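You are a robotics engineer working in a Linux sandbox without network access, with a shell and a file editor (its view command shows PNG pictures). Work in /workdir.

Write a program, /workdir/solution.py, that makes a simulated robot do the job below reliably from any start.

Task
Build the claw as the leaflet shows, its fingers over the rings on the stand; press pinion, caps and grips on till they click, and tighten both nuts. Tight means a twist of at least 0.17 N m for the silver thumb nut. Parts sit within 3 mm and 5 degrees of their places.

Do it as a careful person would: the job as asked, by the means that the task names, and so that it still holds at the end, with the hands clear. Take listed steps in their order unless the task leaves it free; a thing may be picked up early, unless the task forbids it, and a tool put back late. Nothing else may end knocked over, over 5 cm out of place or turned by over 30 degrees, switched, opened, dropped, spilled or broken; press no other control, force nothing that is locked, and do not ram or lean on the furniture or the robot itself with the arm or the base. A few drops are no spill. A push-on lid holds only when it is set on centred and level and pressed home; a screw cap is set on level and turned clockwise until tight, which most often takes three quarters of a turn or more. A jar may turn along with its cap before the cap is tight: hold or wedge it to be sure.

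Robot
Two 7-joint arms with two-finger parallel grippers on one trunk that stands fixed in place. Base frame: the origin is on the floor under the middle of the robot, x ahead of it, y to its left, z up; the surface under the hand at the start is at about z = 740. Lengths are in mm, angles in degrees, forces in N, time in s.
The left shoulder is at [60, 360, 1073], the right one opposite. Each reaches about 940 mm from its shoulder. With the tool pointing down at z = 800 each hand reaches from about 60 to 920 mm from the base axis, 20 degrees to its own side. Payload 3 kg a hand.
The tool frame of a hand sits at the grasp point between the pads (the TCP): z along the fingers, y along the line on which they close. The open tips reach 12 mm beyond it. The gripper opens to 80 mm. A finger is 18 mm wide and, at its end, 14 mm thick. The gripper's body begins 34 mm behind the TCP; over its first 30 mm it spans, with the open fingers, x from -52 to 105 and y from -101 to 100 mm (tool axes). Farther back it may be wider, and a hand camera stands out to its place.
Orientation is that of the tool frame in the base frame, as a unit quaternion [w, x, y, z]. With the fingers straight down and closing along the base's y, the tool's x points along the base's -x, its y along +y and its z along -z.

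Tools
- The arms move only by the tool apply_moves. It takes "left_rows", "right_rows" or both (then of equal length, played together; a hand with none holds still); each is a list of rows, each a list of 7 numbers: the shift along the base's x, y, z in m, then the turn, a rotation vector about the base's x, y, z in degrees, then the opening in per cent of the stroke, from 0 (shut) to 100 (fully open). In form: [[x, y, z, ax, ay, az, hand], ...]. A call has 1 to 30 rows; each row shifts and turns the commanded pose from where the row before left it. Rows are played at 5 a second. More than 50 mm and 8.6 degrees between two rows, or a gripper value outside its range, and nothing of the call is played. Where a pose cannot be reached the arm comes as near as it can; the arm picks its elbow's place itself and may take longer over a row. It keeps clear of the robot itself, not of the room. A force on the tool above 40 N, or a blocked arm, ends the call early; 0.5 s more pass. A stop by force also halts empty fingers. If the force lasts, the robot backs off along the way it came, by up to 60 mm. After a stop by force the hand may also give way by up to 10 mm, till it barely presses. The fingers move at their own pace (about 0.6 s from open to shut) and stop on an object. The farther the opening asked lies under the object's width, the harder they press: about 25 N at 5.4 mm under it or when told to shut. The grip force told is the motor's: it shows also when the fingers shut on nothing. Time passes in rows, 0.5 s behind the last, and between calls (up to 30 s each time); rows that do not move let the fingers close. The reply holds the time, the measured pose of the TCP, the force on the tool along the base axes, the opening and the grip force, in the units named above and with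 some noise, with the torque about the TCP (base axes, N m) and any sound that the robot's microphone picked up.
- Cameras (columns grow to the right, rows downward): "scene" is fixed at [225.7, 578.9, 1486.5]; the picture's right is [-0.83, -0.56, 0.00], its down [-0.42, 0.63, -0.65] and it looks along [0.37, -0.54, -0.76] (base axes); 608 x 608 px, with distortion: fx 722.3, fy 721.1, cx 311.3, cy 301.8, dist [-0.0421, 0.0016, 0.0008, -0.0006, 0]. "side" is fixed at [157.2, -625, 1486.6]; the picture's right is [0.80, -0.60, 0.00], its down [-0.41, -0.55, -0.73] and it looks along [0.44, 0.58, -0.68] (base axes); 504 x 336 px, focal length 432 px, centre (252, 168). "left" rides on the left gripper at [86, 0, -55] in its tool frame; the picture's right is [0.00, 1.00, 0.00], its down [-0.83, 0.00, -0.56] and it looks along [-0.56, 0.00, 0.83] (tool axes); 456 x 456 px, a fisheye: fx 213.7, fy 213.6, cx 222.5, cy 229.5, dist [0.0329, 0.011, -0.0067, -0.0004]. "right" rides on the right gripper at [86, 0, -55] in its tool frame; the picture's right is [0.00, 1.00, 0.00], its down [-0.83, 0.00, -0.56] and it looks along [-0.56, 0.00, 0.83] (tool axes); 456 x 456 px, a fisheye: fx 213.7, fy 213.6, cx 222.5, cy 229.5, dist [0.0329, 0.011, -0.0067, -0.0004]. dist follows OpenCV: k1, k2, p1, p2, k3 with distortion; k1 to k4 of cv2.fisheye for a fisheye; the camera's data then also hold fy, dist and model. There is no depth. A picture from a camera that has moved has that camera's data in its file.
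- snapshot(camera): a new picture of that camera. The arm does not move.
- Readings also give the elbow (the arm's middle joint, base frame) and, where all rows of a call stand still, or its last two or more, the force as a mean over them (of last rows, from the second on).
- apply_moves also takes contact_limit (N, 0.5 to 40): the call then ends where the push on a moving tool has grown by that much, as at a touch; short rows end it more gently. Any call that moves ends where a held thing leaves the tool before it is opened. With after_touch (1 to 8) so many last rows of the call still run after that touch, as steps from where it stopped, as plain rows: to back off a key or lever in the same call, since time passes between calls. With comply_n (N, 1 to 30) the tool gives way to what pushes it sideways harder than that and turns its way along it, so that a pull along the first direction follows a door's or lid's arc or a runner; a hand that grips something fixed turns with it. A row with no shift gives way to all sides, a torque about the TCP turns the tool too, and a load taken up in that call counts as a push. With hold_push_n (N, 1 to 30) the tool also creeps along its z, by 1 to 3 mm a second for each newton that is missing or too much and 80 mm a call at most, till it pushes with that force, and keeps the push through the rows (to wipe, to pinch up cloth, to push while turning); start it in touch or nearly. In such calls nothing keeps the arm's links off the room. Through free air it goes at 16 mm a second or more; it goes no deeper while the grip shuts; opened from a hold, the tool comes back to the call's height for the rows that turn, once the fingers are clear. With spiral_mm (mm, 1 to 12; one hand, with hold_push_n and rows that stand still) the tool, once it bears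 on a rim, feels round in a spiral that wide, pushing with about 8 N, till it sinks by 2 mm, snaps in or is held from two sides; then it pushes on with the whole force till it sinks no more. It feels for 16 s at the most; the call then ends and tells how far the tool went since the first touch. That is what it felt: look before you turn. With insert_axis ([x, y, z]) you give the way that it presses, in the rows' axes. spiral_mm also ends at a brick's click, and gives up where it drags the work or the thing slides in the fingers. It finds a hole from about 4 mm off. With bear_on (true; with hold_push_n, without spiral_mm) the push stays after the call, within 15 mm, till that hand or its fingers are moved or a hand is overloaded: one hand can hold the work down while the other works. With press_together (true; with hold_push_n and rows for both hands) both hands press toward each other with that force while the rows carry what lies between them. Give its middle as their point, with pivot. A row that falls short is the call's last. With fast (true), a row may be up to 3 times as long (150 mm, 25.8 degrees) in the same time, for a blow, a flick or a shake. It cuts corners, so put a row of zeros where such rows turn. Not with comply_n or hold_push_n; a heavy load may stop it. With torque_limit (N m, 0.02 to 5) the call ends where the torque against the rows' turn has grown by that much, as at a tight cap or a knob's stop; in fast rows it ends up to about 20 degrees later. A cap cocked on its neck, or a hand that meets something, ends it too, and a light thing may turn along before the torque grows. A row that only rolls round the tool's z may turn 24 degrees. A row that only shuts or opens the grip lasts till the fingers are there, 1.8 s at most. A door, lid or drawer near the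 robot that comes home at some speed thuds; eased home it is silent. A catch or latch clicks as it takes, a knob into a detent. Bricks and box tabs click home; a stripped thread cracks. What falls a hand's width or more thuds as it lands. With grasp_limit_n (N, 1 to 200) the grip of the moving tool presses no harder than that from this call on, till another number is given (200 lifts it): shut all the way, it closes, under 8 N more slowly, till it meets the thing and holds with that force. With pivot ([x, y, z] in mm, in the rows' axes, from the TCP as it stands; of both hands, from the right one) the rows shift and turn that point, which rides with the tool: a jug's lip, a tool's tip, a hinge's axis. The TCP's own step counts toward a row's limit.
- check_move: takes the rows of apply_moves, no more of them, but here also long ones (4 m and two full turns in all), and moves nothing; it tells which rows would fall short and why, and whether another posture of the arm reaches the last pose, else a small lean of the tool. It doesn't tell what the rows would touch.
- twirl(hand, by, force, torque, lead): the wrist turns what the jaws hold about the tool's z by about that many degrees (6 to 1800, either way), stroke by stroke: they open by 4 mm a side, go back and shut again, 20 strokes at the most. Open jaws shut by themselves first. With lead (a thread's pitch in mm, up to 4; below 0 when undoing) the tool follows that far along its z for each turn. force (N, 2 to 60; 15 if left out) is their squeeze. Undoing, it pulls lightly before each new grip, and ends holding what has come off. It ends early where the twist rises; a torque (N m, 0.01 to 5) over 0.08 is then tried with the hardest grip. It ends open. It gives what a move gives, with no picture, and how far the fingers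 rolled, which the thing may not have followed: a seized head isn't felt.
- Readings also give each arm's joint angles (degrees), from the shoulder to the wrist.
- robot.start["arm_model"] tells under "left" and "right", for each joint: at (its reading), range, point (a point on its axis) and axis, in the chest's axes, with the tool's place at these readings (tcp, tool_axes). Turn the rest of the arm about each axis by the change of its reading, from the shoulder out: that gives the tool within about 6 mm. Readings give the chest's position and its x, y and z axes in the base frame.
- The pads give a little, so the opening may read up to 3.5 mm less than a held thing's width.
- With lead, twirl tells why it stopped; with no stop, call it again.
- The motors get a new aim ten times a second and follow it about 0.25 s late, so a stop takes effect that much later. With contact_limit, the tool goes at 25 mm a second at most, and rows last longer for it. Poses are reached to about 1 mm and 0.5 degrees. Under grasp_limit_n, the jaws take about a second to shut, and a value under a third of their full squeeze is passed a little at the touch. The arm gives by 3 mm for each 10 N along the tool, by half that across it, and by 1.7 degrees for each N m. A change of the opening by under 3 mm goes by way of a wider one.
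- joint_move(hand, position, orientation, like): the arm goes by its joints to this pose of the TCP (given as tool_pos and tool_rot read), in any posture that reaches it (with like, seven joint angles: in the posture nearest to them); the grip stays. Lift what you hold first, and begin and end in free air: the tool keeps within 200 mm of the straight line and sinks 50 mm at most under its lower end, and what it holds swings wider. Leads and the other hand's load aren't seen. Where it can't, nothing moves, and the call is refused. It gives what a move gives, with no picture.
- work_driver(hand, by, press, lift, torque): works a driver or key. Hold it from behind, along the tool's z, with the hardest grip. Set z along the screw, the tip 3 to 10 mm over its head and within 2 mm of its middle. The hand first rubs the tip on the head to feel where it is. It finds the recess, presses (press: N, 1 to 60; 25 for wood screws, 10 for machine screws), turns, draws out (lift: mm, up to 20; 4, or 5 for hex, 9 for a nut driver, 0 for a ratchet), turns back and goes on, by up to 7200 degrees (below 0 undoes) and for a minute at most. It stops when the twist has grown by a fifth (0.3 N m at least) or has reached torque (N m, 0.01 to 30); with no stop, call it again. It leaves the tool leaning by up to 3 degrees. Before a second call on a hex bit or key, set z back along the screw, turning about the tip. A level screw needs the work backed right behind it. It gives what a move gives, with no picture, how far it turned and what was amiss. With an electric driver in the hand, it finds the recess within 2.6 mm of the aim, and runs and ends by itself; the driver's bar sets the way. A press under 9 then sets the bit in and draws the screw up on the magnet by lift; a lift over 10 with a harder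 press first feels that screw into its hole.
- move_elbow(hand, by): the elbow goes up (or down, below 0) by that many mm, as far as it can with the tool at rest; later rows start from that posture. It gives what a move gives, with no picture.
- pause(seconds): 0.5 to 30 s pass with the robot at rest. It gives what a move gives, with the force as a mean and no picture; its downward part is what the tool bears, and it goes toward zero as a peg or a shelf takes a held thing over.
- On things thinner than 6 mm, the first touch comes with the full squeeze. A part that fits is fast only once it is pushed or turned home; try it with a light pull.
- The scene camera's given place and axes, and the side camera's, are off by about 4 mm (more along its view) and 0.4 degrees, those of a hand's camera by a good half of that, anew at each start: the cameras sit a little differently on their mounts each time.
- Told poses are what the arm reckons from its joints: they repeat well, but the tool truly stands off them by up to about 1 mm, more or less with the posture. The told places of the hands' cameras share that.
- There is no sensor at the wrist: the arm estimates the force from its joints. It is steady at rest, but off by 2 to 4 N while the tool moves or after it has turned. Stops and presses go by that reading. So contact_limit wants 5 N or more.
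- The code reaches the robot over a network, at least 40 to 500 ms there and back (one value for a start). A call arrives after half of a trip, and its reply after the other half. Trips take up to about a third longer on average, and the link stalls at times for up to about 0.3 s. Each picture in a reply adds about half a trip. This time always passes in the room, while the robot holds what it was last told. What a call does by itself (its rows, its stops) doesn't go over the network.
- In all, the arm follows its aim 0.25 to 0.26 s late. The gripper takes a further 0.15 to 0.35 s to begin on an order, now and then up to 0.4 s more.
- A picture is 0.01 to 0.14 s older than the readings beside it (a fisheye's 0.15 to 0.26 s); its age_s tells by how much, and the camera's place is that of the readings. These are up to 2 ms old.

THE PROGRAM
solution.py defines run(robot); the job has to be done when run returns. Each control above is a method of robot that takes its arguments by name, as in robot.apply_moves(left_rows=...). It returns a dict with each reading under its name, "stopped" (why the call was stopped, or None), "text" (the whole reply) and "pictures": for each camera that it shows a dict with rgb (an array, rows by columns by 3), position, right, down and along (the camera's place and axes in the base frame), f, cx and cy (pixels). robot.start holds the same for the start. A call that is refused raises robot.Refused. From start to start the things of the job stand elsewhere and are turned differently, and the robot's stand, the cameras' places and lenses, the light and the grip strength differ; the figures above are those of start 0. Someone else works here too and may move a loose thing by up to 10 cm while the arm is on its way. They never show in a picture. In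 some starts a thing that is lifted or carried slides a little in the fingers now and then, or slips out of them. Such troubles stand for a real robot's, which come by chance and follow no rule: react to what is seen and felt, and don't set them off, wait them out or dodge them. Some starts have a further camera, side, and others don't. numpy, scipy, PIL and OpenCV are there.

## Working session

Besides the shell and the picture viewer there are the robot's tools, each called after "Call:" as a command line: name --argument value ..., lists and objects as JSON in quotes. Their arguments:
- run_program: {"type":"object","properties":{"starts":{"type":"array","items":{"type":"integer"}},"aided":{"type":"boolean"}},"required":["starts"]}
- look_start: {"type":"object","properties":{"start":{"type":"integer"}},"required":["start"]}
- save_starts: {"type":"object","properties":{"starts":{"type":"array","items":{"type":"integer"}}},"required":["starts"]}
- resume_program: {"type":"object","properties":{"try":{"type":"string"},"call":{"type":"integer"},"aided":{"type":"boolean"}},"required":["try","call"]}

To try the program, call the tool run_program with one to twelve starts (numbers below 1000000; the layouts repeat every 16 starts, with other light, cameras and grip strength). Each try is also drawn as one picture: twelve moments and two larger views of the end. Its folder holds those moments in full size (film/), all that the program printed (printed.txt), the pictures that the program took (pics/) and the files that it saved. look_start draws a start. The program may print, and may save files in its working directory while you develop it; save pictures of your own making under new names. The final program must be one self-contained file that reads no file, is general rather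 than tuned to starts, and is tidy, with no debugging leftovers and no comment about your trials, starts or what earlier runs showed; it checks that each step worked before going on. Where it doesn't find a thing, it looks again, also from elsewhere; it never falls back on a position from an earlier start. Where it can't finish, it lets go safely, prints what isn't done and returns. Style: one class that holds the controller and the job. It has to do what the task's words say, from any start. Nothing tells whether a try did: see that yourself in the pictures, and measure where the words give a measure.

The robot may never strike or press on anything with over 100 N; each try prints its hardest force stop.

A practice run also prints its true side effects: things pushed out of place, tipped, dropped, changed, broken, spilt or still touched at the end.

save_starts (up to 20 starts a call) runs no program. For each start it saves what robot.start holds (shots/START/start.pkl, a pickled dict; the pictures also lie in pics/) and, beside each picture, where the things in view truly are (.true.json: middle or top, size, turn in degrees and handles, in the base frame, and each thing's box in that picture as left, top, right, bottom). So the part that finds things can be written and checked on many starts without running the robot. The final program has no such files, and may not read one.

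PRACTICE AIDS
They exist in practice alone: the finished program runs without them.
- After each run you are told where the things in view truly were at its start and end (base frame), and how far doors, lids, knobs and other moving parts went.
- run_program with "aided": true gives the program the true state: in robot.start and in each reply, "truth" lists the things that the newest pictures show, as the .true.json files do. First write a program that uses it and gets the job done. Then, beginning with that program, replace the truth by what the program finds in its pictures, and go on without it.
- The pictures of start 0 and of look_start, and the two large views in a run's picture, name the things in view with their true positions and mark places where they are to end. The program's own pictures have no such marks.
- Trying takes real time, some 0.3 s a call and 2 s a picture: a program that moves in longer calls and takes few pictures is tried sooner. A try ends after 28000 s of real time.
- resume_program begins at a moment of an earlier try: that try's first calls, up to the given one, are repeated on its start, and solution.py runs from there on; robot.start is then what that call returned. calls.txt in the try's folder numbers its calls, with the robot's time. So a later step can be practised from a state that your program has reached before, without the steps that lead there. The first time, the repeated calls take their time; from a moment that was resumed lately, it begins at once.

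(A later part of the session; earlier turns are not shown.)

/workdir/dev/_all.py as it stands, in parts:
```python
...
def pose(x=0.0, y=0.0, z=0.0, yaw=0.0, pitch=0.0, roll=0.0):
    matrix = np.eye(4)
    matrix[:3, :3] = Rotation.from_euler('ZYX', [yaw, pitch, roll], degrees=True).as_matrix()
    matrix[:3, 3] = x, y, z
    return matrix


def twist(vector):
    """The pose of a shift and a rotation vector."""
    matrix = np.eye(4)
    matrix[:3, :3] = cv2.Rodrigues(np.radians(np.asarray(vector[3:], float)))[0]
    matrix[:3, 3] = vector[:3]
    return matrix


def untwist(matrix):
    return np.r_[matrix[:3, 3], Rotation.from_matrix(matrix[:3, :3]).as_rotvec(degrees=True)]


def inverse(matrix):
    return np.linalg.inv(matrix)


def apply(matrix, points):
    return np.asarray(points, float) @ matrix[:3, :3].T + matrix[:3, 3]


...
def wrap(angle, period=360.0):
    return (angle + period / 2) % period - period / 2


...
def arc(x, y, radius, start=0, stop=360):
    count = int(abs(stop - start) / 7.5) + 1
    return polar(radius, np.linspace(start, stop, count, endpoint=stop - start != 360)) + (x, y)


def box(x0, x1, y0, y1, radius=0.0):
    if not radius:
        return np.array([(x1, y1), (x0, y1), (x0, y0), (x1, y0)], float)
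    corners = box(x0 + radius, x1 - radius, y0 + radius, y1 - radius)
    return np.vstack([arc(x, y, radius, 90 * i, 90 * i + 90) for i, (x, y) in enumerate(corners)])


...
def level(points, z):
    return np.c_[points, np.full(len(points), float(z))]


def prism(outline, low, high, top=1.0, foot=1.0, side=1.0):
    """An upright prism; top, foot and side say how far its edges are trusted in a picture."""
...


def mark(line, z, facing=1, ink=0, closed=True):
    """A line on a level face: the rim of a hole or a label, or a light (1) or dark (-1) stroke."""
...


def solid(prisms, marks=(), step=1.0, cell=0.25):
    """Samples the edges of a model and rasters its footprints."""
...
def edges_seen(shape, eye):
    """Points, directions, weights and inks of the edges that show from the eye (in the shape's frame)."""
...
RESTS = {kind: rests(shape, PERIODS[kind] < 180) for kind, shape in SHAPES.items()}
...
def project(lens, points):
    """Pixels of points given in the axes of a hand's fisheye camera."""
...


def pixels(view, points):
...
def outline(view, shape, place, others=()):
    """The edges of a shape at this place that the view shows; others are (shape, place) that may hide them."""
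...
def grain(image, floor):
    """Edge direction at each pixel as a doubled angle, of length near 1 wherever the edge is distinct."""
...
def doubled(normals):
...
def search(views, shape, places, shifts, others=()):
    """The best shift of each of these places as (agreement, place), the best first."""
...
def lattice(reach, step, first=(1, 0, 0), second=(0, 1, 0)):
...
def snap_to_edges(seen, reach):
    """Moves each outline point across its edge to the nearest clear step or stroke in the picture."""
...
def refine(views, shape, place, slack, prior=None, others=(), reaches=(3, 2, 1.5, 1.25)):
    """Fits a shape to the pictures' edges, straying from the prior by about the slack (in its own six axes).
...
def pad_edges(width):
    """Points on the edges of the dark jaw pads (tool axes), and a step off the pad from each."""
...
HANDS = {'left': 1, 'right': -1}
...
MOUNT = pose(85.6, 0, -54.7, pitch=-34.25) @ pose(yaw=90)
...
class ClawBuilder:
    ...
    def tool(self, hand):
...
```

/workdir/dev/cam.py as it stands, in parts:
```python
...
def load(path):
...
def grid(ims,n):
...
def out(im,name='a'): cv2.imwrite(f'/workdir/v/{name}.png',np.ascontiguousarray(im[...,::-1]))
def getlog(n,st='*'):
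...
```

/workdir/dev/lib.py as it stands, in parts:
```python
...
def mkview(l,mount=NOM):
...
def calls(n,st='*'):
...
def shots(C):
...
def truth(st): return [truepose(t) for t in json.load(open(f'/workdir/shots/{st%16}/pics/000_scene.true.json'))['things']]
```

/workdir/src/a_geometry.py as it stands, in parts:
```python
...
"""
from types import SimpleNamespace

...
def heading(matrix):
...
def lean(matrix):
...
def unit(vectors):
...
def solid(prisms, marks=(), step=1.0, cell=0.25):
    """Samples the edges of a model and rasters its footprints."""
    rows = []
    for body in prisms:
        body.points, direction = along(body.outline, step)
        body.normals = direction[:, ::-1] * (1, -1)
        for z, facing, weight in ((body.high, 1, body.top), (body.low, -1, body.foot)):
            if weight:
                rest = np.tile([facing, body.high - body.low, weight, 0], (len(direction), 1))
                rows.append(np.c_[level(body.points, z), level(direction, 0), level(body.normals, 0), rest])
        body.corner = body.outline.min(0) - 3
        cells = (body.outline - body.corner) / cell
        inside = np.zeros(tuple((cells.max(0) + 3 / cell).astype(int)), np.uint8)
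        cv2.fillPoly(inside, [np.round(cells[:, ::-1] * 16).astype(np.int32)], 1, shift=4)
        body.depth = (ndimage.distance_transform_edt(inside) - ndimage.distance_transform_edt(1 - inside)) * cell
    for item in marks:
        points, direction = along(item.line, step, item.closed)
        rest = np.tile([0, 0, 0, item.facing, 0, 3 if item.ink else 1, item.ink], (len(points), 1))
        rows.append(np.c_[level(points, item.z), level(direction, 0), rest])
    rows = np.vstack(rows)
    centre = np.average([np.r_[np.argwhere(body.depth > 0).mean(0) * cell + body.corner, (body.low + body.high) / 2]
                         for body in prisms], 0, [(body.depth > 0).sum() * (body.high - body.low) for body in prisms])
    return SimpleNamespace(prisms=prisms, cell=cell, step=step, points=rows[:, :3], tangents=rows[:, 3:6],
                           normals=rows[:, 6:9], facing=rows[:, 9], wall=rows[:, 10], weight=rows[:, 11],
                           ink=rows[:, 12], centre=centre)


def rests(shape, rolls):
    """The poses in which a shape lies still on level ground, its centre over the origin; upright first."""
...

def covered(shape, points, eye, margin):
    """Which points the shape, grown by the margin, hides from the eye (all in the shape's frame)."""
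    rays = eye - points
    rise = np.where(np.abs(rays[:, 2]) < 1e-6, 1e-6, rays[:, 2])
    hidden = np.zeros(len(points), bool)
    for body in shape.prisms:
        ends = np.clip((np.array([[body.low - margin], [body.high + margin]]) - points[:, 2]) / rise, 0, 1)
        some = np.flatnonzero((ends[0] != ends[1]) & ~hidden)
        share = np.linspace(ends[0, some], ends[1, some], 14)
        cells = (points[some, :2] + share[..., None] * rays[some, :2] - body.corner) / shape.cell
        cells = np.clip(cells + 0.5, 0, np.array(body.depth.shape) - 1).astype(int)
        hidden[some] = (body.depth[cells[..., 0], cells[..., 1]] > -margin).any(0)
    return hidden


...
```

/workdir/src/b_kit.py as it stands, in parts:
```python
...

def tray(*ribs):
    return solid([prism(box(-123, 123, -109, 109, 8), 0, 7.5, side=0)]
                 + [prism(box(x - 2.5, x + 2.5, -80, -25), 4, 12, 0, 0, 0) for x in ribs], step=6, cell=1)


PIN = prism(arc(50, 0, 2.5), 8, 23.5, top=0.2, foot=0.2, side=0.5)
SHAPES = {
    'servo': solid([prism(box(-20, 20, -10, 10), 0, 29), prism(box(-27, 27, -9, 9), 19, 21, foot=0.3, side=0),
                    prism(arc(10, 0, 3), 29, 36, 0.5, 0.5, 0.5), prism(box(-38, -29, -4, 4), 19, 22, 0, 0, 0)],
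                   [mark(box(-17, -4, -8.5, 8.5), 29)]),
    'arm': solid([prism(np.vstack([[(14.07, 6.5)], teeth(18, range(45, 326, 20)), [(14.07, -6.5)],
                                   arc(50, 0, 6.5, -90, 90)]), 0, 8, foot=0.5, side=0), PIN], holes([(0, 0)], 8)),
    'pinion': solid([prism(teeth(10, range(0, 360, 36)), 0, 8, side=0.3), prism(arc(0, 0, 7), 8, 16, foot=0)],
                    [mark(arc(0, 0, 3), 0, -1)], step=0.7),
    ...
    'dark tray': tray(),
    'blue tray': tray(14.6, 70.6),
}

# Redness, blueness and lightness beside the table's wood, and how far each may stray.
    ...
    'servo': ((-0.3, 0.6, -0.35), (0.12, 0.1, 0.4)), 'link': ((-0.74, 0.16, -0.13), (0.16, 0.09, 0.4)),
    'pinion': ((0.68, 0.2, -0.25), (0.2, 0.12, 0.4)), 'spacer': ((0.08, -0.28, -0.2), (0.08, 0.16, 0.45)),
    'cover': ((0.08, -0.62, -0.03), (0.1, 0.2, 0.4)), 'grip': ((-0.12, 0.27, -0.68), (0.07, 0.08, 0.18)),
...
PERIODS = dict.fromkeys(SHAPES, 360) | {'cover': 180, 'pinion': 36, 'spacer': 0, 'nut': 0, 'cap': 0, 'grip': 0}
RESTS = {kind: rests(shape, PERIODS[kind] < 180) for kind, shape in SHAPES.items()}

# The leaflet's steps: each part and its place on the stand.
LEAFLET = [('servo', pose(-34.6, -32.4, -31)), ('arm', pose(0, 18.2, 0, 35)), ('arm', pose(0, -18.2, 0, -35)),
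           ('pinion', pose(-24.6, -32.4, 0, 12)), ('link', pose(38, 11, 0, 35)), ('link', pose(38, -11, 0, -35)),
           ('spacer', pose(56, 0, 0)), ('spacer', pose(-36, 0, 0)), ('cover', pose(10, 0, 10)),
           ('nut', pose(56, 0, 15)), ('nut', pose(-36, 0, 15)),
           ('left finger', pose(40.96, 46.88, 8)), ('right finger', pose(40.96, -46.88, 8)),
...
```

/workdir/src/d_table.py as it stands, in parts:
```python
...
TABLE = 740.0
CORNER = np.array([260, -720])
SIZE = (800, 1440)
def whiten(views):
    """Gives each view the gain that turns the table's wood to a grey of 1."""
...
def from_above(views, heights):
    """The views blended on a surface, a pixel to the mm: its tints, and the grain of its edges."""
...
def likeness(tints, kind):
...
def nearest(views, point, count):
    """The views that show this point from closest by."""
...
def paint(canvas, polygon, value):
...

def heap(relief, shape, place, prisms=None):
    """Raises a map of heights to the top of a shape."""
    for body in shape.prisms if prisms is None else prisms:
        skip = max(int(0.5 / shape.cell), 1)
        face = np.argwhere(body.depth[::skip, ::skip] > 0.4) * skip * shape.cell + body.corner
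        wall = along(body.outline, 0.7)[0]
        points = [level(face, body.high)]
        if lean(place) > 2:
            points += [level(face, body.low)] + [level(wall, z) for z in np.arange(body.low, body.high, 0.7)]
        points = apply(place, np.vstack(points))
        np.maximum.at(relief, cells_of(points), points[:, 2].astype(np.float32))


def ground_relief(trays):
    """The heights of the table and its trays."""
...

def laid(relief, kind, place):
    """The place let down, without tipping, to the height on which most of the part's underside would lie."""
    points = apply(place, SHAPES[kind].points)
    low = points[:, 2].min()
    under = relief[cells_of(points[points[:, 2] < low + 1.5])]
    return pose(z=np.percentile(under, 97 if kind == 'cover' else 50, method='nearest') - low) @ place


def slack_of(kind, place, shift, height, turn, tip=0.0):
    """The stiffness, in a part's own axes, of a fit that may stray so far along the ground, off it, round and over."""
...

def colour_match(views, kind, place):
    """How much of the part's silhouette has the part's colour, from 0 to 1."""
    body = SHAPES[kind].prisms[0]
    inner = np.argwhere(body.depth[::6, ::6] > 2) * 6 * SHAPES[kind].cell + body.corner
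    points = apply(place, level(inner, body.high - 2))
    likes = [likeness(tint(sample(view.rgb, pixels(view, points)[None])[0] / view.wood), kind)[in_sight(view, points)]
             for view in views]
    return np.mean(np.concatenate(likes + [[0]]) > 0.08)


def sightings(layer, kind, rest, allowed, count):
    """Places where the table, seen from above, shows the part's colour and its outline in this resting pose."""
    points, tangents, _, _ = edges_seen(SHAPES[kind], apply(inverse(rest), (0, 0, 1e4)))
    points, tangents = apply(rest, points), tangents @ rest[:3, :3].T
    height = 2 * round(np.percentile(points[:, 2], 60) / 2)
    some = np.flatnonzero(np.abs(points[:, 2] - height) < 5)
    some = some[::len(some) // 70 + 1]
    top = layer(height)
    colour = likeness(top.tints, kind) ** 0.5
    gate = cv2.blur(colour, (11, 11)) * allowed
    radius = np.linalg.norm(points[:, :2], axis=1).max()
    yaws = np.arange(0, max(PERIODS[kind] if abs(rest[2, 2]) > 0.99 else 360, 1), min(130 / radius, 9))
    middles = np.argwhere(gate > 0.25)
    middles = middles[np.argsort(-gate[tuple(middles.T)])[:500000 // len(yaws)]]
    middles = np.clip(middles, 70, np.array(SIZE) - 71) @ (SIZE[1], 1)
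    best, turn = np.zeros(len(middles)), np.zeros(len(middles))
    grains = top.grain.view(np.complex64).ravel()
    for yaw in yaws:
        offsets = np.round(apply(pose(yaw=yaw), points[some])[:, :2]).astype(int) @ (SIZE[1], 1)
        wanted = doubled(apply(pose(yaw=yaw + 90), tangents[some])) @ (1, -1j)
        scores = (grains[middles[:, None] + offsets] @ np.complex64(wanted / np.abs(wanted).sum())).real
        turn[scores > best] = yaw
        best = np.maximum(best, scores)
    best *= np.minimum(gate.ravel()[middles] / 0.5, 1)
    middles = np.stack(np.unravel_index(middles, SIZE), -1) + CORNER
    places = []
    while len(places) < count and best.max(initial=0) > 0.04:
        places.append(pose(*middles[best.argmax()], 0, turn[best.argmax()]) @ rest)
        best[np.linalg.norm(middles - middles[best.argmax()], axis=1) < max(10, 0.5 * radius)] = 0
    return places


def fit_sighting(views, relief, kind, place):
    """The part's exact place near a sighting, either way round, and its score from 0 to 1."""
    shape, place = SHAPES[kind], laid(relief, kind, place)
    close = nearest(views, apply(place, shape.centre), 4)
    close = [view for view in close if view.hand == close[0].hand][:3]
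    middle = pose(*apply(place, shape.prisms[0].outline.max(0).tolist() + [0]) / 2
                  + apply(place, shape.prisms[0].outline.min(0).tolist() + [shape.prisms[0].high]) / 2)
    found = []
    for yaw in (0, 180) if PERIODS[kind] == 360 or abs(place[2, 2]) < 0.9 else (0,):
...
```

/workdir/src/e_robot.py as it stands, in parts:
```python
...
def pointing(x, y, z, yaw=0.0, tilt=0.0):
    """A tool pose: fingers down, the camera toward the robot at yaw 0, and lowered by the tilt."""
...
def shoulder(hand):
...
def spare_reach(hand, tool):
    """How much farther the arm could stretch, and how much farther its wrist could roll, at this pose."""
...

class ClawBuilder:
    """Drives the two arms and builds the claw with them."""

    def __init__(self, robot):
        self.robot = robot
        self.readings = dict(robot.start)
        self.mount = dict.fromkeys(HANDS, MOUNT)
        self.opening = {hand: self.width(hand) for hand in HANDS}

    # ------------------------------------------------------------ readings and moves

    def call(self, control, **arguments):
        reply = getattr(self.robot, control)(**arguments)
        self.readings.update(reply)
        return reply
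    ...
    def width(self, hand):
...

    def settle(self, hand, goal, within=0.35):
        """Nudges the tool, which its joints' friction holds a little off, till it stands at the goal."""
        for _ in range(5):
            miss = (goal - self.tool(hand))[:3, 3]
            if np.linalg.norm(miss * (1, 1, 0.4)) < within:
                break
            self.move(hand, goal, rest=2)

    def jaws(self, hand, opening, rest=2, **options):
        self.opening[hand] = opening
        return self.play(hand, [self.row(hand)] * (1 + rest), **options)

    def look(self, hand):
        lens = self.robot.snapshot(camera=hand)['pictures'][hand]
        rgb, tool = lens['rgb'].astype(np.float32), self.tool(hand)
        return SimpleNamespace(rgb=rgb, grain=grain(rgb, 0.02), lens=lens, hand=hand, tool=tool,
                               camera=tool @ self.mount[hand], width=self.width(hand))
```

View /workdir/v/a.png

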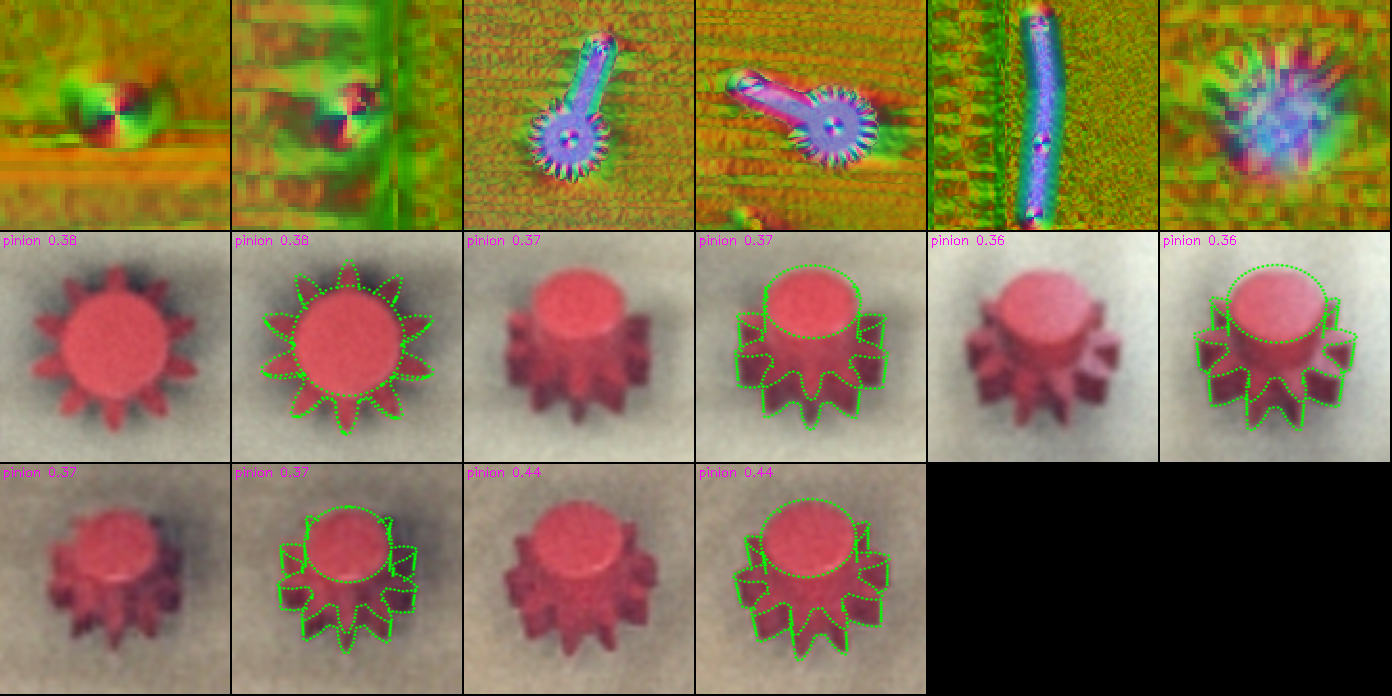

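```bash
cd /workdir && python - <<'E'
s=open('src/d_table.py').read()
a=s.index('def sightings')
s=s[:a]+'''def sightings(layer, kind, rest, allowed, count):
    """Places where the table, seen from above, shows the part's colour and its outline in this resting pose."""
    points, tangents, _, _ = edges_seen(SHAPES[kind], apply(inverse(rest), (0, 0, 1e4)))
    points, tangents, inner = apply(rest, points), tangents @ rest[:3, :3].T, apply(rest, inside_of(kind))
    height = 2 * round(np.percentile(points[:, 2], 60) / 2)
    some = np.flatnonzero(np.abs(points[:, 2] - height) < 5)
    some = some[::len(some) // 70 + 1]
    top = layer(height)
    grains, colour = top.grain.view(np.complex64)[..., 0], np.minimum(1.5 * likeness(top.tints, kind) ** 0.5, 1)
    radius = np.linalg.norm(points[:, :2], axis=1).max()
    period = max(PERIODS[kind], 1) if abs(rest[2, 2]) > 0.99 else 360
    yaws = np.arange(0, period, min(130 / radius, 9 if period > 36 else 4))
    gate = (cv2.blur(colour, (11, 11)) * cv2.blur(np.abs(grains), (int(radius) + 8,) * 2) ** 0.5 * allowed).ravel()
    middles = np.flatnonzero(gate > 0.1)
    middles = np.sort(middles[np.argsort(-gate[middles])[:min(500000 // len(yaws), 80000)]])

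    def under(image, offsets):
        return image.take(middles[:, None] + np.round(offsets[:, :2]).astype(int) @ (SIZE[1], 1), mode='clip')

    scores = []
    for yaw in yaws:
        wanted = doubled(apply(pose(yaw=yaw + 90), tangents[some])) @ (1, -1j)
        edges = (under(grains, apply(pose(yaw=yaw), points[some])) @ np.complex64(wanted / np.abs(wanted).sum())).real
        filled = under(colour, apply(pose(yaw=yaw), inner[::len(inner) // 24 + 1])).mean(1)
        scores.append((edges + (0.5 if kind == 'pinion' else 0.02)) * filled ** 2)
    scores, middles, places = np.array(scores), np.stack(np.unravel_index(middles, SIZE), -1) + CORNER, []
    while len(places) < count and scores.max(initial=0) > 0.05:
        turn, best = np.unravel_index(scores.argmax(), scores.shape)
        places.append(pose(*middles[best], 0, yaws[turn]) @ rest)
        scores[np.ix_(np.abs(wrap(yaws - yaws[turn], period)) < 90,
                      np.linalg.norm(middles - middles[best], axis=1) < max(10, 0.7 * radius))] = 0
    return places


def fit_sighting(views, relief, kind, place):
    """The score, from 0 to 1, and the exact place of the part near a sighting."""
    shape, place = SHAPES[kind], laid(relief, kind, place)
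    close = nearest(views, apply(place, shape.centre), 4)
    close = [view for view in close if view.hand == close[0].hand][:3]
    places = [place @ pose(yaw=yaw) for yaw in (range(0, 36, 3) if kind == 'pinion' else [0])]
    place = search(close, shape, places, lattice(2.5, 0.5))[0][1]
    place, share = refine(close, shape, place, slack_of(kind, place, 3, 0, 5))
    return share * colour_match(close, kind, place) ** 0.5, place


'''
a=s.index('def colour_match'); b=s.index('    likes = [')
s=s[:a]+'''def inside_of(kind):
    """Points just under the top of a part's main body."""
    body = SHAPES[kind].prisms[0]
    cells = np.argwhere(body.depth[::6, ::6] > (0 if kind == 'pinion' else 2))
    return level(cells * 6 * SHAPES[kind].cell + body.corner, body.high - 2)


def colour_match(views, kind, place):
    """How much of the part's silhouette has the part's colour, from 0 to 1."""
    points = apply(place, inside_of(kind))
'''+s[b:]
open('src/d_table.py','w').write(s)
s=open('src/b_kit.py').read()
s=s.replace("((0.08, -0.28, -0.2), (0.08, 0.16, 0.45))","((0.06, -0.2, -0.25), (0.09, 0.2, 0.45))").replace("prism(arc(0, 0, 7), 8, 16, foot=0)","prism(arc(0, 0, 6.8), 8, 15.7, foot=0)")
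s=s.replace("""    'servo': solid([prism(box(-20, 20, -10, 10), 0, 29), prism(box(-27, 27, -9, 9), 19, 21, foot=0.3, side=0),
                    prism(arc(10, 0, 3), 29, 36, 0.5, 0.5, 0.5), prism(box(-38, -29, -4, 4), 19, 22, 0, 0, 0)],
                   [mark(box(-17, -4, -8.5, 8.5), 29)]),""","""    'servo': solid([prism(box(-20, 20, -10, 10), 0, 30), prism(box(-27, 27, -9, 9), 20, 22, foot=0.3, side=0),
                    prism(arc(10, 0, 2.9), 30, 36, 0.5, 0.5, 0.5), prism(box(-38, -27, -4, 4), 19, 23, 0, 0, 0)],
                   [mark(box(-17, -4, -8.5, 8.5), 30)]),""")
open('src/b_kit.py','w').write(s)
s=open('dev/t2.py').read()
s=s.replace("N[k]+3","N[k]+4")
open('dev/t2.py','w').write(s)
E
cd dev; python t2.py
```

```text
0 12.2; 1 12.2; 2 9.8; 3 16.3; 4 16.2; 5 16.3; 6 15.7; 7 16.1; 8 15.7; 9 16.2; 10 16.6; 11 15.1; 
servo 
  worst true [0.18 0.21 0.33 0.18 0.2  0.24 0.19 0.22 0.24 0.24 0.37 0.17] 
  best false [0.18 0.21 0.28 0.18 0.17 0.22 0.19 0.22 0.24 0.21 0.3  0.15] 
  err [ 16.    8.1   1.5  17.5   9.7  12.6 206.8  10.   10.2  10.7   3.2  10.2] rank [1 0 0 1 0 0 2 1 0 0 0 0]
arm 
  worst true [0.51 0.42 0.5  0.38 0.46 0.44 0.33 0.47 0.43 0.44 0.35 0.46] 
  best false [0.25 0.16 0.25 0.14 0.15 0.18 0.14 0.2  0.21 0.2  0.23 0.2 ] 
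  err [0.7 0.7 0.8 0.9 1.7 1.1 2.2 1.3 0.8 1.1 1.  1.1] rank [0 0 0 0 0 0 0 0 0 0 0 0]
pinion 
  worst true [0.23 0.32 0.21 0.24 0.18 0.28 0.24 0.26 0.22 0.22 0.18 0.22] 
  best false [0.05 0.09 0.1  0.08 0.05 0.13 0.11 0.09 0.11 0.1  0.18 0.08] 
  err [0.6 1.  0.7 1.4 1.3 0.6 0.1 0.7 1.1 0.6 2.4 0.9] rank [0 0 0 0 0 0 0 0 0 0 2 0]
link 
  worst true [0.63 0.51 0.53 0.39 0.5  0.58 0.46 0.63 0.59 0.6  0.45 0.53] 
  best false [0.56 0.5  0.47 0.39 0.47 0.58 0.4  0.63 0.55 0.52 0.44 0.44] 
  err [384.2 245.4   1.6 142.6   1.9 308.7 169.8   1.7 262.6 310.9 296.2 285.7] rank [1 2 0 0 1 1 0 0 2 1 2 1]
spacer 
  worst true [0.45 0.48 0.51 0.42 0.42 0.61 0.29 0.52 0.51 0.4  0.52 0.36] 
  best false [0.15 0.21 0.22 0.15 0.24 0.23 0.27 0.17 0.17 0.14 0.1  0.16] 
  err [0.8 1.2 0.7 1.9 1.3 1.3 0.8 0.8 0.8 3.1 1.7 1.8] rank [0 0 0 0 0 0 0 0 0 0 0 0]
cover 
  worst true [0.69 0.53 0.53 0.77 0.64 0.56 0.63 0.54 0.55 0.62 0.68 0.66] 
  best false [0.29 0.2  0.17 0.33 0.28 0.19 0.19 0.18 0.22 0.24 0.27 0.25] 
  err [0.6 0.7 1.1 1.4 1.2 1.8 0.4 0.4 1.1 1.5 2.2 1.8] rank [0 0 0 0 0 0 0 0 0 0 0 0]
nut 
  worst true [0.4  0.39 0.41 0.49 0.41 0.52 0.4  0.26 0.45 0.39 0.45 0.45] 
  best false [0.19 0.25 0.14 0.25 0.11 0.25 0.16 0.17 0.13 0.18 0.18 0.16] 
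  err [0.8 0.8 0.9 1.5 1.  3.5 1.1 1.1 1.  1.7 1.9 1.2] rank [0 0 0 0 0 0 0 0 0 0 0 0]
left finger 
  worst true [0.72 0.56 0.68 0.47 0.47 0.6  0.49 0.68 0.59 0.51 0.63 0.51] 
  best false [0.37 0.39 0.4  0.4  0.42 0.35 0.37 0.4  0.39 0.39 0.38 0.39] 
  err [1.2 0.6 1.  0.7 1.9 1.6 1.9 1.1 0.7 1.8 2.  1.8] rank [0 0 0 0 0 0 1 0 0 0 0 0]
right finger 
  worst true [0.48 0.62 0.64 0.64 0.73 0.44 0.52 0.69 0.6  0.54 0.55 0.55] 
  best false [0.42 0.37 0.42 0.32 0.32 0.44 0.38 0.42 0.38 0.35 0.42 0.35] 
  err [  0.8   0.7   0.2   1.8   1.3 155.6   0.7   0.4   1.3   1.5   0.3   2.4] rank [1 0 0 0 0 1 0 0 0 0 0 1]
cap 
  worst true [0.41 0.44 0.44 0.44 0.34 0.45 0.39 0.45 0.45 0.35 0.46 0.39] 
  best false [0.31 0.23 0.35 0.26 0.28 0.45 0.31 0.36 0.36 0.33 0.3  0.33] 
  err [0.8 1.8 0.7 2.4 2.4 1.2 1.  1.1 1.7 2.3 2.6 1.2] rank [0 0 0 0 3 1 0 0 0 0 0 0]
grip 
  worst true [0.39 0.5  0.56 0.68 0.65 0.51 0.4  0.59 0.45 0.59 0.27 0.59] 
  best false [0.22 0.26 0.17 0.27 0.26 0.29 0.21 0.21 0.26 0.27 0.23 0.27] 
  err [0.4 0.9 0.4 1.5 1.1 1.4 0.8 1.  0.6 0.5 0.7 0.7] rank [0 2 0 0 0 0 0 0 1 0 2 0]
```

```bash
cd /workdir && python - <<'E'
s=open('src/d_table.py').read()
s=s.replace('''    """Points just under the top of a part's main body."""
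    body = SHAPES[kind].prisms[0]
    cells = np.argwhere(body.depth[::6, ::6] > (0 if kind == 'pinion' else 2))
    return level(cells * 6 * SHAPES[kind].cell + body.corner, body.high - 2)
''','''    """Points just under the top of a part's main body, beside the label if it has one."""
    body = SHAPES[kind].prisms[0]
    points = np.argwhere(body.depth[::6, ::6] > (0 if kind == 'pinion' else 2)) * 6 * SHAPES[kind].cell + body.corner
    return level(points[(points[:, 0] > -2) | (kind != 'servo')], body.high - 2)
''')
open('src/d_table.py','w').write(s)
E
cd dev; cat > q.py <<'E'
from lib import *
import functools
for st in range(16):
    print(st,[(t['name'],t['tilt'],t['foot_top_z']) for t in json.load(open(f'/workdir/shots/{st}/pics/000_scene.true.json'))['things'] if t['tilt'] or t['foot_top_z'][0] not in(740,744,752)],end='; ')
M6=pickle.load(open('mm6.pkl','rb')); ims=[]
FF=pickle.load(open('ff.pkl','rb'))
st=5;k='right finger'
V=[mkview(l,M6[st,l['cam']]) for l in getlog(6,st)]; whiten(V)
F,Lf=FF[st]; S=F['stand'][0]
relief=ground_relief({k:F[k][0] for k in F if k!='stand'})
layer=functools.cache(lambda h: from_above(V,np.minimum(relief,744)+h))
print(untwist(dict(truth(st))[k]))
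for p in sightings(layer,k,RESTS[k][0],np.ones(SIZE),6): q,P=fit_sighting(V,relief,k,p); print(untwist(p),q,untwist(P))
E
python q.py
```

```text
0 []; 1 []; 2 []; 3 []; 4 []; 5 [('silver thumb nut', 19, [737.0, 759.0])]; 6 []; 7 []; 8 []; 9 []; 10 []; 11 []; 12 []; 13 []; 14 []; 15 []; [788.29 171.28 744.     0.     0.   164.  ]
[787.76 168.85   0.     0.     0.   162.75] 0.43537389594381104 [787.87 169.38 744.    -0.    -0.   163.23]
[829.45 321.4    0.     0.     0.    97.65] 0.4354547793081502 [828.53 321.49 740.    -0.     0.    98.04]
[789.95 416.14   0.     0.     0.   -75.72] 0.40213456476689813 [789.56 416.19 740.     0.     0.   -75.24]
[686.08 173.04   0.     0.     0.   -12.79] 0.21397863241064816 [687.19 175.18 744.     0.    -0.   -12.6 ]
[745.59 174.86   0.     0.     0.   173.6 ] 0.18403154201341487 [747.25 177.41 744.    -0.    -0.   173.71]
[816.72 361.75   0.     0.     0.   106.33] 0.27338224934176486 [818.61 356.52 740.    -0.     0.   105.4 ]
```

```bash
cd /workdir/dev; cat > q.py <<'E'
from lib import *
M6=pickle.load(open('mm6.pkl','rb')); FF=pickle.load(open('ff.pkl','rb')); MM=pickle.load(open('mm.pkl','rb'))
MM.update({(1,h):m for c in calls(8) if c['name']=='keep' and c['tag']=='mount' for h,m in c['thing'].items()})
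for st in (1,5,0,6,9,10):
    V=[mkview(l,M6[st,l['cam']]) for l in getlog(6,st)]; S=FF[st][0]['stand'][0]
    for h in HANDS:
        ups=[]
        for v in nearest([v for v in V if v.hand==h],apply(S,(45,0,0)),3):
            P=search([v],SHAPES['stand'],[S],lattice(4,0.5))[0][1]; P,q=refine([v],SHAPES['stand'],P,(5,5,5,2,2,3))
            ups.append(np.r_[np.degrees(np.cross(v.tool[:3,:3].T@P[:3,2],v.tool[2,:3]))[:2],P[2,3]-787,q])
        print(st,h,*ups,untwist(MM[st,h]@inverse(M6[st,h]))[3:5] if (st,h) in MM else '')
E
python q.py
```

```text
1 left [-0.05  0.21 -0.51  0.65] [ 0.07  0.1  -0.7   0.61] [-0.18  0.34 -0.67  0.5 ] [-0.05  0.12]
1 right [-0.1   0.08 -1.14  0.72] [ 0.32  0.33 -2.82  0.64] [ 0.51  0.41 -2.71  0.58] [-0.24  0.18]
5 left [-0.06  0.68 -1.35  0.72] [ 0.04  0.28 -1.32  0.69] [-0.6   0.44 -1.79  0.7 ] [0.01 0.04]
5 right [ 0.42  0.15 -0.04  0.7 ] [ 0.29  0.12 -0.48  0.71] [ 0.5   0.29 -1.03  0.62] [0.   0.24]
0 left [-0.47  0.43 -1.35  0.7 ] [-0.35  0.5  -1.91  0.66] [-0.07  0.3  -2.28  0.56] 
0 right [-0.23  0.21 -0.46  0.74] [-0.2   0.22 -0.77  0.73] [-0.12  0.21 -0.58  0.69] 
6 left [-0.14  0.72 -2.02  0.7 ] [ 0.04  0.2  -3.34  0.68] [-0.2   0.25 -3.71  0.66] 
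6 right [-0.   -0.03  0.78  0.62] [-0.16  0.02 -0.02  0.57] [-0.08 -0.34  1.43  0.47] 
9 left [-0.09  0.12 -0.25  0.64] [-0.55  0.57 -2.78  0.61] [-0.74  0.53 -4.26  0.55] 
9 right [-0.05 -0.1  -1.02  0.66] [ 0.54  0.68 -3.71  0.67] [ 0.44  0.33 -3.69  0.57] 
10 left [-0.81  0.23 -1.1   0.68] [-0.94  0.56 -2.67  0.64] [-0.43  0.86 -0.9   0.55] 
10 right [-0.25 -0.04 -0.66  0.7 ] [ 0.56  0.29 -4.32  0.55] [ 0.02  0.09 -2.3   0.56] 
```

```bash
cd /workdir && python - <<'E'
s=open('src/a_geometry.py').read()
s=s.replace("body.corner = body.outline.min(0) - 3","body.corner = body.outline.min(0) - 10").replace("cells.max(0) + 3 / cell","cells.max(0) + 10 / cell")
s=s.replace("from types import SimpleNamespace","from functools import cache\nfrom itertools import product\nfrom types import SimpleNamespace")
s=s.replace('''        cells = (points[some, :2] + share[..., None] * rays[some, :2] - body.corner) / shape.cell
        cells = np.clip(cells + 0.5, 0, np.array(body.depth.shape) - 1).astype(int)
        hidden[some] = (body.depth[cells[..., 0], cells[..., 1]] > -margin).any(0)
''','''        hidden[some] = (depth_in(body, points[some] + share[..., None] * rays[some]) > -margin).any(0)
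''')
s=s.replace("        body.corner = body","        body.cell, body.corner = cell, body")
s=s.replace('''def covered(shape''','''def depth_in(body, points):
    """How far points lie within a prism's footprint; below 0 outside it."""
    cells = np.clip((points[..., :2] - body.corner) / body.cell + 0.5, 0, np.array(body.depth.shape) - 1).astype(int)
    return body.depth[cells[..., 0], cells[..., 1]]


def gap(points, things):
    """The least distance, up to 9 mm, from some points to things given as (shape, place)."""
    least = 9.0
    for shape, place in things:
        local = apply(inverse(place), points)
        for body in shape.prisms:
            apart = np.maximum(local[:, 2] - body.high, body.low - local[:, 2])
            near = apart < least
            least = np.maximum(apart[near], -depth_in(body, local[near])).min(initial=least)
    return least


def covered(shape''')
open('src/a_geometry.py','w').write(s)
s=open('src/b_kit.py').read()
a=s.index('def tray'); b=s.index('PIN = prism')
s=s[:a]+'''def tray(*ribs):
    rims = [box(-123, 123, y - 2, y + 2) for y in (-107, 107)] + [box(x - 2, x + 2, -109, 109) for x in (-121, 121)]
    return solid([prism(box(-123, 123, -109, 109, 8), 0, 4, top=0, side=0)] + [prism(rim, 0, 7.9, 0, 0, 0) for rim in rims]
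                 + [prism(box(x - 2.5, x + 2.5, -80, -25), 4, 12, 0, 0, 0) for x in ribs],
                 [mark(box(-123, 123, -109, 109, 8), 7.5)], step=6, cell=0.5)


'''+s[b:]
s=s.replace("""    'blue tray': tray(14.6, 70.6),
""","""    'blue tray': tray(14.6, 70.6),
    'leaflet': solid([prism(np.array([(0, 0), (240, 0), (158, 250)], float), -218, 218)], step=20, cell=1),
""")
s=s.replace("""('nut', pose(56, 0, 15)), ('nut', pose(-36, 0, 15)),""","""('nut', pose(-36, 0, 15)), ('nut', pose(56, 0, 15)),""")
s=s.replace('''
# The leaflet's steps''','''

def hold(x, y, width, low, high, yaw=0.0, cost=0.0):
    """A spot for the jaws on a part, between two heights; yaw None is round, and cost None not good for fitting."""
    return SimpleNamespace(x=x, y=y, width=width, low=low, high=high, yaw=yaw, cost=cost)


def finger_holds(side):
    return ([hold(x, -0.189 * x * side, 14, 1.3, 8, -10.7 * side, cost)
             for x, cost in ((50, 0), (58, 1), (42, 2), (30, None), (18, None), (6, None))]
            + [hold(x, (15 - 0.423 * x) * side, 14, 1.3, 8, -22.9 * side, None) for x in (76, 90)]
            + [hold(99, -26.9 * side, 6, 10, 23, None, None)])


PIN_HOLD = hold(50, 0, 5, 10, 24, None, None)
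HOLDS = {
    'servo': [hold(13, 0, 20, 21, 30)] + [hold(x, 0, 20, 16, 30, 0, None) for x in (0, -8, 8, -15, 15)],
    'arm': [hold(x, 0, 13, 1.3, 8, 0, cost) for x, cost in ((31, 0), (37, 2), (44, 5))]
    + [hold(0, 0, 40, 1.3, 8, yaw, None) for yaw in (-5, 15, -25)] + [PIN_HOLD],
    'link': [hold(x, 0, 13, 1.3, 8, 0, abs(x - 36) / 5) for x in (36, 30, 42, 24, 16, 8)] + [PIN_HOLD],
    'cover': [hold(x, 0, 46, -1.5, 5, 0, abs(x) / 4) for x in (0, -12, 12)],
    'left finger': finger_holds(1), 'right finger': finger_holds(-1),
    'pinion': [hold(0, 0, 14, 9.2, 16, None), hold(0, 0, 24, 1.3, 8, None, None)],
    'spacer': [hold(0, 0, 12, 4.7, 10, None), hold(0, 0, 12, 1.3, 10, None, None)],
    'nut': [hold(0, 0, 24, 3, 13, None)], 'cap': [hold(0, 0, 13, 2.5, 11.5, None)],
    'grip': [hold(0, 0, 17, 4.7, 19, None)],
}
# How far above its place a part meets what it goes on.
ENTRIES = {'servo': 15, 'arm': 9.5, 'pinion': 8, 'link': 9.5, 'spacer': 22, 'cover': 12, 'nut': 7,
           'left finger': 16, 'right finger': 16, 'cap': 8, 'grip': 15}

# The leaflet's steps''')
s=s.replace("RESTS = {kind: rests(shape, PERIODS[kind] < 180) for kind, shape in SHAPES.items()}\n","")
s=s.replace("# How far above its place","RESTS = {kind: rests(SHAPES[kind], PERIODS[kind] < 180) for kind in HOLDS}\n# How far above its place")
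open('src/b_kit.py','w').write(s)
s=open('src/d_table.py').read()
a=s.index('def heap'); b=s.index('def laid')
s=s[:a]+'''def relief_of(things):
    """The heights of the table and of upright things on it."""
    relief = np.full(SIZE, TABLE, np.float32)
    tops = [apply(place, level(body.outline, body.high)) for shape, place in things for body in shape.prisms]
    for top in sorted(tops, key=lambda points: points[0, 2]):
        paint(relief, top, top[0, 2])
    return relief


'''+s[b:]
open('src/d_table.py','w').write(s)

s=open('src/e_robot.py').read()
a=s.index('class ClawBuilder')
s=s[:a]+'''def block(x0, x1, y0, y1, z0, z1, step):
    """Points on the faces of a box."""
    ticks = [np.linspace(low, high, int(abs(high - low) / step) + 2) for low, high in ((x0, x1), (y0, y1), (z0, z1))]
    points = np.stack(np.meshgrid(*ticks, indexing='ij'), -1)
    skin = np.ones(points.shape[:3], bool)
    skin[1:-1, 1:-1, 1:-1] = False
    return points[skin]


JAW = np.vstack([block(-9, 9, 0, 14, -4.5, 12, 3)]
                + [block(-11, 11, out - 10, out, z - 2, z, 3.5) for z, out in ((-8, 17), (-13, 21), (-19, 26), (-27, 28))])
PALM = np.vstack([block(-30, 23, -106, 106, -64, -31, 6), block(-55, -27, -20, 20, -64, -39, 6),
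                  block(20, 111, -20, 20, -80, -44, 6), block(-45, 45, -100, 100, -100, -70, 20)])
WRIST = 60 * unit(block(-1, 1, -1, 1, -1, 0, 0.25))


def clearance(hand, tool, opening, things):
    """The least distance of the hand from the table and from things."""
    jaw = JAW + (0, opening / 2, 0)
    wrist = np.r_[88 * unit(apply(inverse(tool), shoulder(hand))[:2]), -207]
    palm = np.vstack([apply(tool, PALM), WRIST + apply(tool, wrist)])
    points = np.vstack([apply(tool, jaw), apply(tool, jaw * (1, -1, 1)), palm])
    return min(gap(points, things), palm[:, 2].min() - TABLE)


def strain(hand, tool):
    """A cost that grows as the arm nears the end of its reach or the wrist the end of its roll."""
    stretch, roll = spare_reach(hand, tool)
    if stretch < 2 or roll < 8:
        return np.inf
    return max(25 - stretch, 0) ** 2 / 50 + max(40 - roll, 0) / 6 + (164 - roll) / 80


def grasps(kind, place, fitting):
    """The ways to take a part that lies at this place: (cost, tool pose, width)."""
    upright = lean(place) < 4
    floor = apply(place, SHAPES[kind].points)[:, 2].min()
    for spot in HOLDS[kind]:
        if fitting and spot.cost is None:
            continue
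        x, y, z = apply(place, (spot.x, spot.y, (spot.low + spot.high) / 2))
        if spot.yaw is not None:
            across = (place @ pose(yaw=spot.yaw))[:3, 1]
            yaws = np.degrees(np.arctan2(-across[0], across[1])) + np.array([0, 180] if abs(across[2]) < 0.5 else [])
        elif abs(place[2, 2]) > 0.85:
            yaws = heading(place) + np.arange(0, 360, 12)
        else:
            yaws = np.degrees(np.arctan2(place[1, 2], place[0, 2])) + np.array([0, 180])
        low = place[2, 3] + spot.low if upright else max(floor + 1.3, z - 6)
        top = place[2, 3] + spot.high if upright else z + 4
        own = spot.cost if fitting else np.hypot(*(SHAPES[kind].centre[:2] - (spot.x, spot.y))) / 6 + 15 * (spot.width < 8)
        for (back, yaw), tilt, up in product(enumerate(yaws), range(-50, 51, 5), (0, 2.2, 3.5, 6, 7.5)):
            bite = top - low - up
            if bite > (4 if fitting else 2.3):
                corner = 12 * np.cos(np.radians(tilt)) + 9 * abs(np.sin(np.radians(tilt)))
                tool = pointing(x, y, low + up + corner, yaw, tilt)
                cost = own + abs(tilt) / 4 + tilt ** 2 / 100 + 12 * up / bite + 30 * abs(tool[:3, 1] @ place[:3, 2])
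                yield cost + 4 * (fitting and back and PERIODS[kind] == 360), tool, spot.width


class Setback(Exception):
    """A step did not go as planned."""


'''+s[a:]
a=s.index('    def settle'); b=s.index('    def jaws'); s=s[:a]+s[b:]
s=s.replace("camera=tool @ self.mount[hand], width=self.width(hand))","camera=tool @ self.mount[hand], width=self.width(hand), wood=self.wood.get(hand))")
s=s.replace("""        self.opening = {hand: self.width(hand) for hand in HANDS}
""","""        self.opening = {hand: self.width(hand) for hand in HANDS}
        self.wood = {}
        self.offset = dict.fromkeys(HANDS, np.eye(4))
        self.furniture = {}
        self.stand = self.relief = None
        self.loose, self.built = [], []
""")
open('src/e_robot.py','w').write(s)
E
grep -n "def whiten" -A 12 src/d_table.py
```

```text
8:def whiten(views):
9-    """Gives each view the gain that turns the table's wood to a grey of 1."""
10-    for hand in {view.hand for view in views}:
11-        own = [view for view in views if view.hand == hand]
12-        colours = np.vstack([cv2.blur(view.rgb, (5, 5))[30:260:5, 120:340:5].reshape(-1, 3) for view in own]) + 1
13-        tints = np.log(colours[:, ::2] / colours[:, 1:2])
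14-        warm = (tints[:, 0] - tints[:, 1] > 0.05) & (colours[:, 1] > 50)
15-        wood = np.median(colours[warm, 1]) * np.exp(np.insert(np.median(tints[warm], 0), 1, 0))
16-        for view in own:
17-            view.wood = wood
18-
19-
20-def from_above(views, heights):
```

```bash
cd /workdir/dev; cat > q.py <<'E'
from lib import *
M6=pickle.load(open('mm6.pkl','rb'))
A=np.array([m[:3,3]-MOUNT[:3,3] for m in M6.values()]); print(A.mean(0),A.std(0)); B=A@MOUNT[:3,:3]; print(B.mean(0),B.std(0))
C=calls(8); P=shots(C); M=[c['thing'] for c in C if c['name']=='keep' and c['tag']=='mount'][0]
ims=[]
for n in (99,186,134,363):
    v=mkview(P[n],M[P[n]['cam']]); k=9; c=pixels(v,apply(v.tool,(0,0,4))); W=np.array([[k,0,330-k*c[0]],[0,k,220-k*c[1]]]); im=np.clip(cv2.warpAffine(v.rgb,W,(660,440),flags=cv2.INTER_CUBIC)**0.6*9.5,0,255).astype(np.uint8)
    for p in pixels(v,apply(v.tool,pad_edges(v.width)[0].reshape(-1,3)))@W[:,:2].T+W[:,2]: cv2.circle(im,tuple(np.round(p).astype(int)),1,(0,255,0),-1)
    ims.append(im)
out(grid(ims,2))
for n in (186,210,363,395,260,134,163):
    v=mkview(P[n]); t=min(P[n]['truth'],key=lambda t:np.linalg.norm(t['centre']-v.tool[:3,3])); print(n,t['name'],t['foot_top_z'],t['centre'],v.tool[:3,3])
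print([(t['name'],t['foot_top_z']) for t in P[225]['truth']])
E
python q.py
```

```text
[-1.1   0.12  1.95] [1.92 1.54 2.28]
[ 0.12 -0.19  2.23] [1.54 1.06 2.79]
186 short brass spacer [770.0, 780.0] [635.0, -349.0, 775.0] [ 633.7 -348.7  789.6]
210 short brass spacer [774.0, 784.0] [567.0, -164.0, 779.0] [ 566.4 -164.8  791.1]
363 push-on cap [770.0, 782.0] [486.0, -228.0, 776.0] [ 485.5 -227.7  783.5]
395 rubber grip [774.0, 793.0] [629.0, -260.0, 784.0] [ 628.5 -259.8  789.8]
260 silver thumb nut [774.0, 787.0] [769.0, -223.0, 781.0] [ 768.3 -223.1  788.3]
134 straight link [819.0, 844.0] [700.0, 22.0, 832.0] [710.4  31.2 831.5]
163 straight link [820.0, 844.0] [705.0, -26.0, 832.0] [715.4 -32.4 831.8]
[('claw body', [740.0, 809.0]), ('blue servo', [751.0, 808.0]), ('geared arm', [788.0, 812.0]), ('straight link', [788.0, 812.0]), ('left claw finger', [744.0, 767.0]), ('short brass spacer', [788.0, 798.0]), ('geared arm', [785.0, 822.0]), ('straight link', [788.0, 812.0]), ('right claw finger', [744.0, 767.0]), ('short brass spacer', [788.0, 798.0]), ('claw cover', [752.0, 757.0]), ('red pinion', [740.0, 756.0]), ('push-on cap', [740.0, 752.0]), ('push-on cap', [740.0, 752.0]), ('rubber grip', [744.0, 763.0]), ('silver thumb nut', [744.0, 757.0])]
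```

View /workdir/v/a.png

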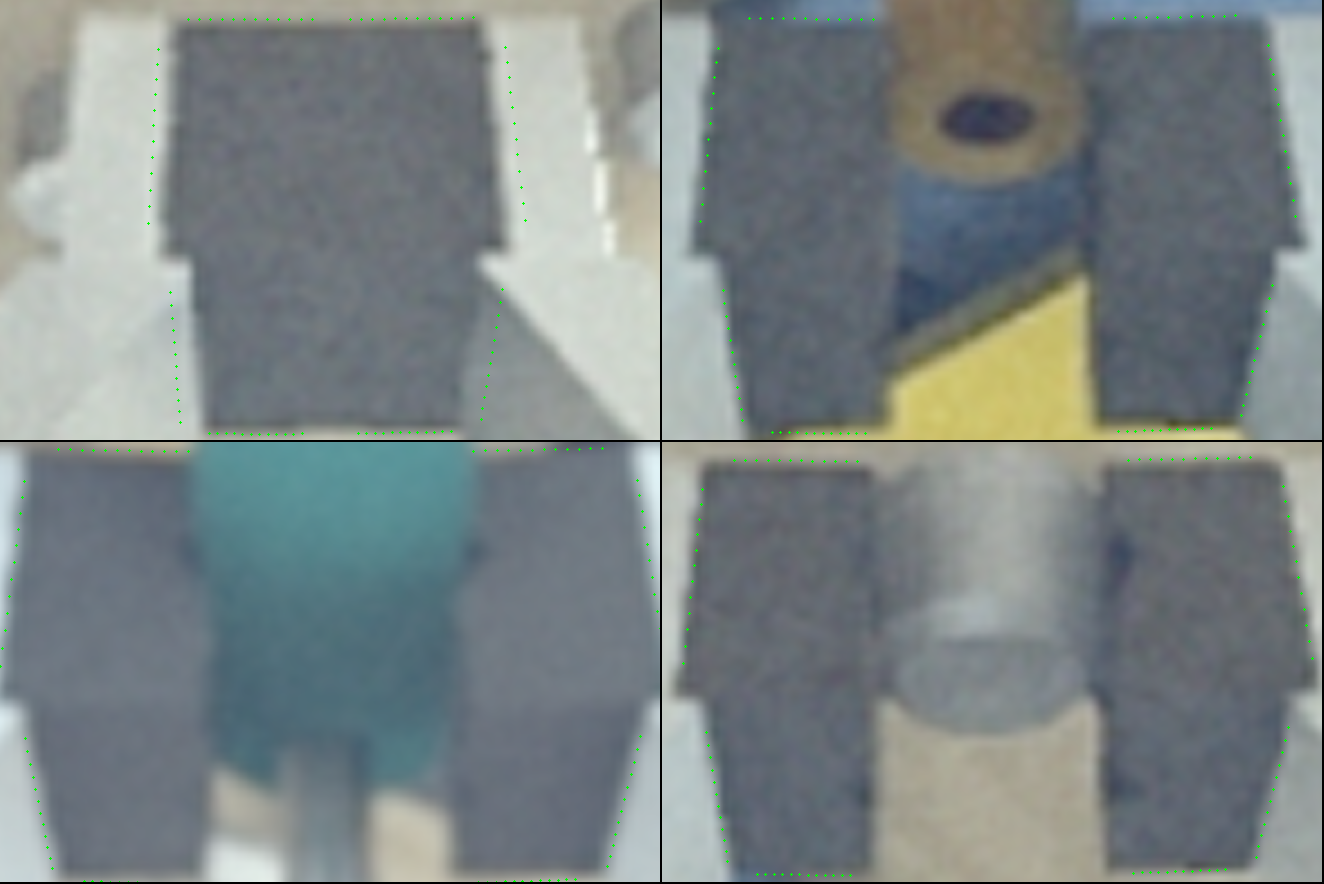

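```bash
cd /workdir/dev; cat > q.py <<'E'
from lib import *
from scipy.optimize import least_squares
MM=pickle.load(open('mm.pkl','rb')); C=calls(8); P=shots(C)
MM.update({(1,h):m for c in C if c['name']=='keep' and c['tag']=='mount' for h,m in c['thing'].items()})
ST=SHAPES['stand']
for st in (5,12,1):
    L=[l for l in getlog(4,st) if l['tag']=='stand'] if st!=1 else [P[n] for n in P if n<=24]; S0=truth(st)[0][1]
    for h in HANDS:
        M=MM[st,h]; V=[mkview(l,M) for l in L if l['cam']==h]; E=[]
        for v in V:
            Q=search([v],ST,[S0],lattice(4,0.5))[0][1]; Q,q=refine([v],ST,Q,(3,3,3,1,1,3)); s=outline(v,ST,Q); snap_to_edges(s,1.5); E.append(s)
        def res(x,inkonly=True):
            S=S0@twist(np.r_[x[:3],0,0,x[3]]); M2=twist(x[4:])@M
            return np.concatenate([((project(s.view.lens,apply(inverse(s.view.tool@M2)@S,s.points))-s.at)*s.across).sum(1)*np.sqrt(s.trust*s.weight)*np.where(s.ink==0,0.3,1) for s in E]+[[x[6]*0.3]])
        r=least_squares(res,np.zeros(10),loss='soft_l1',f_scale=0.5); print(st,h,r.x[:4],r.x[4:])
E
python q.py
```

```text
5 left [ 0.08 -0.32  1.99  0.02] [ 0.36  0.07 -1.94  0.02 -0.09  0.07]
5 right [-0.01  1.14  1.98  0.06] [ 0.35  0.18 -1.48 -0.01 -0.06 -0.04]
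12 left [ 0.4   0.77  1.47 -0.38] [ 0.17  0.22 -1.84 -0.02 -0.05 -0.  ]
12 right [ 0.71 -0.05  1.12 -0.39] [ 0.27 -0.07 -1.34 -0.02 -0.16  0.08]
1 left [ 0.25  0.13 19.53  0.39] [  0.07  -0.08 -20.    -0.13  -0.02   0.  ]
1 right [-0.06  0.44  4.79  0.33] [ 0.31  0.5  -5.44  0.19 -0.08  0.19]
```

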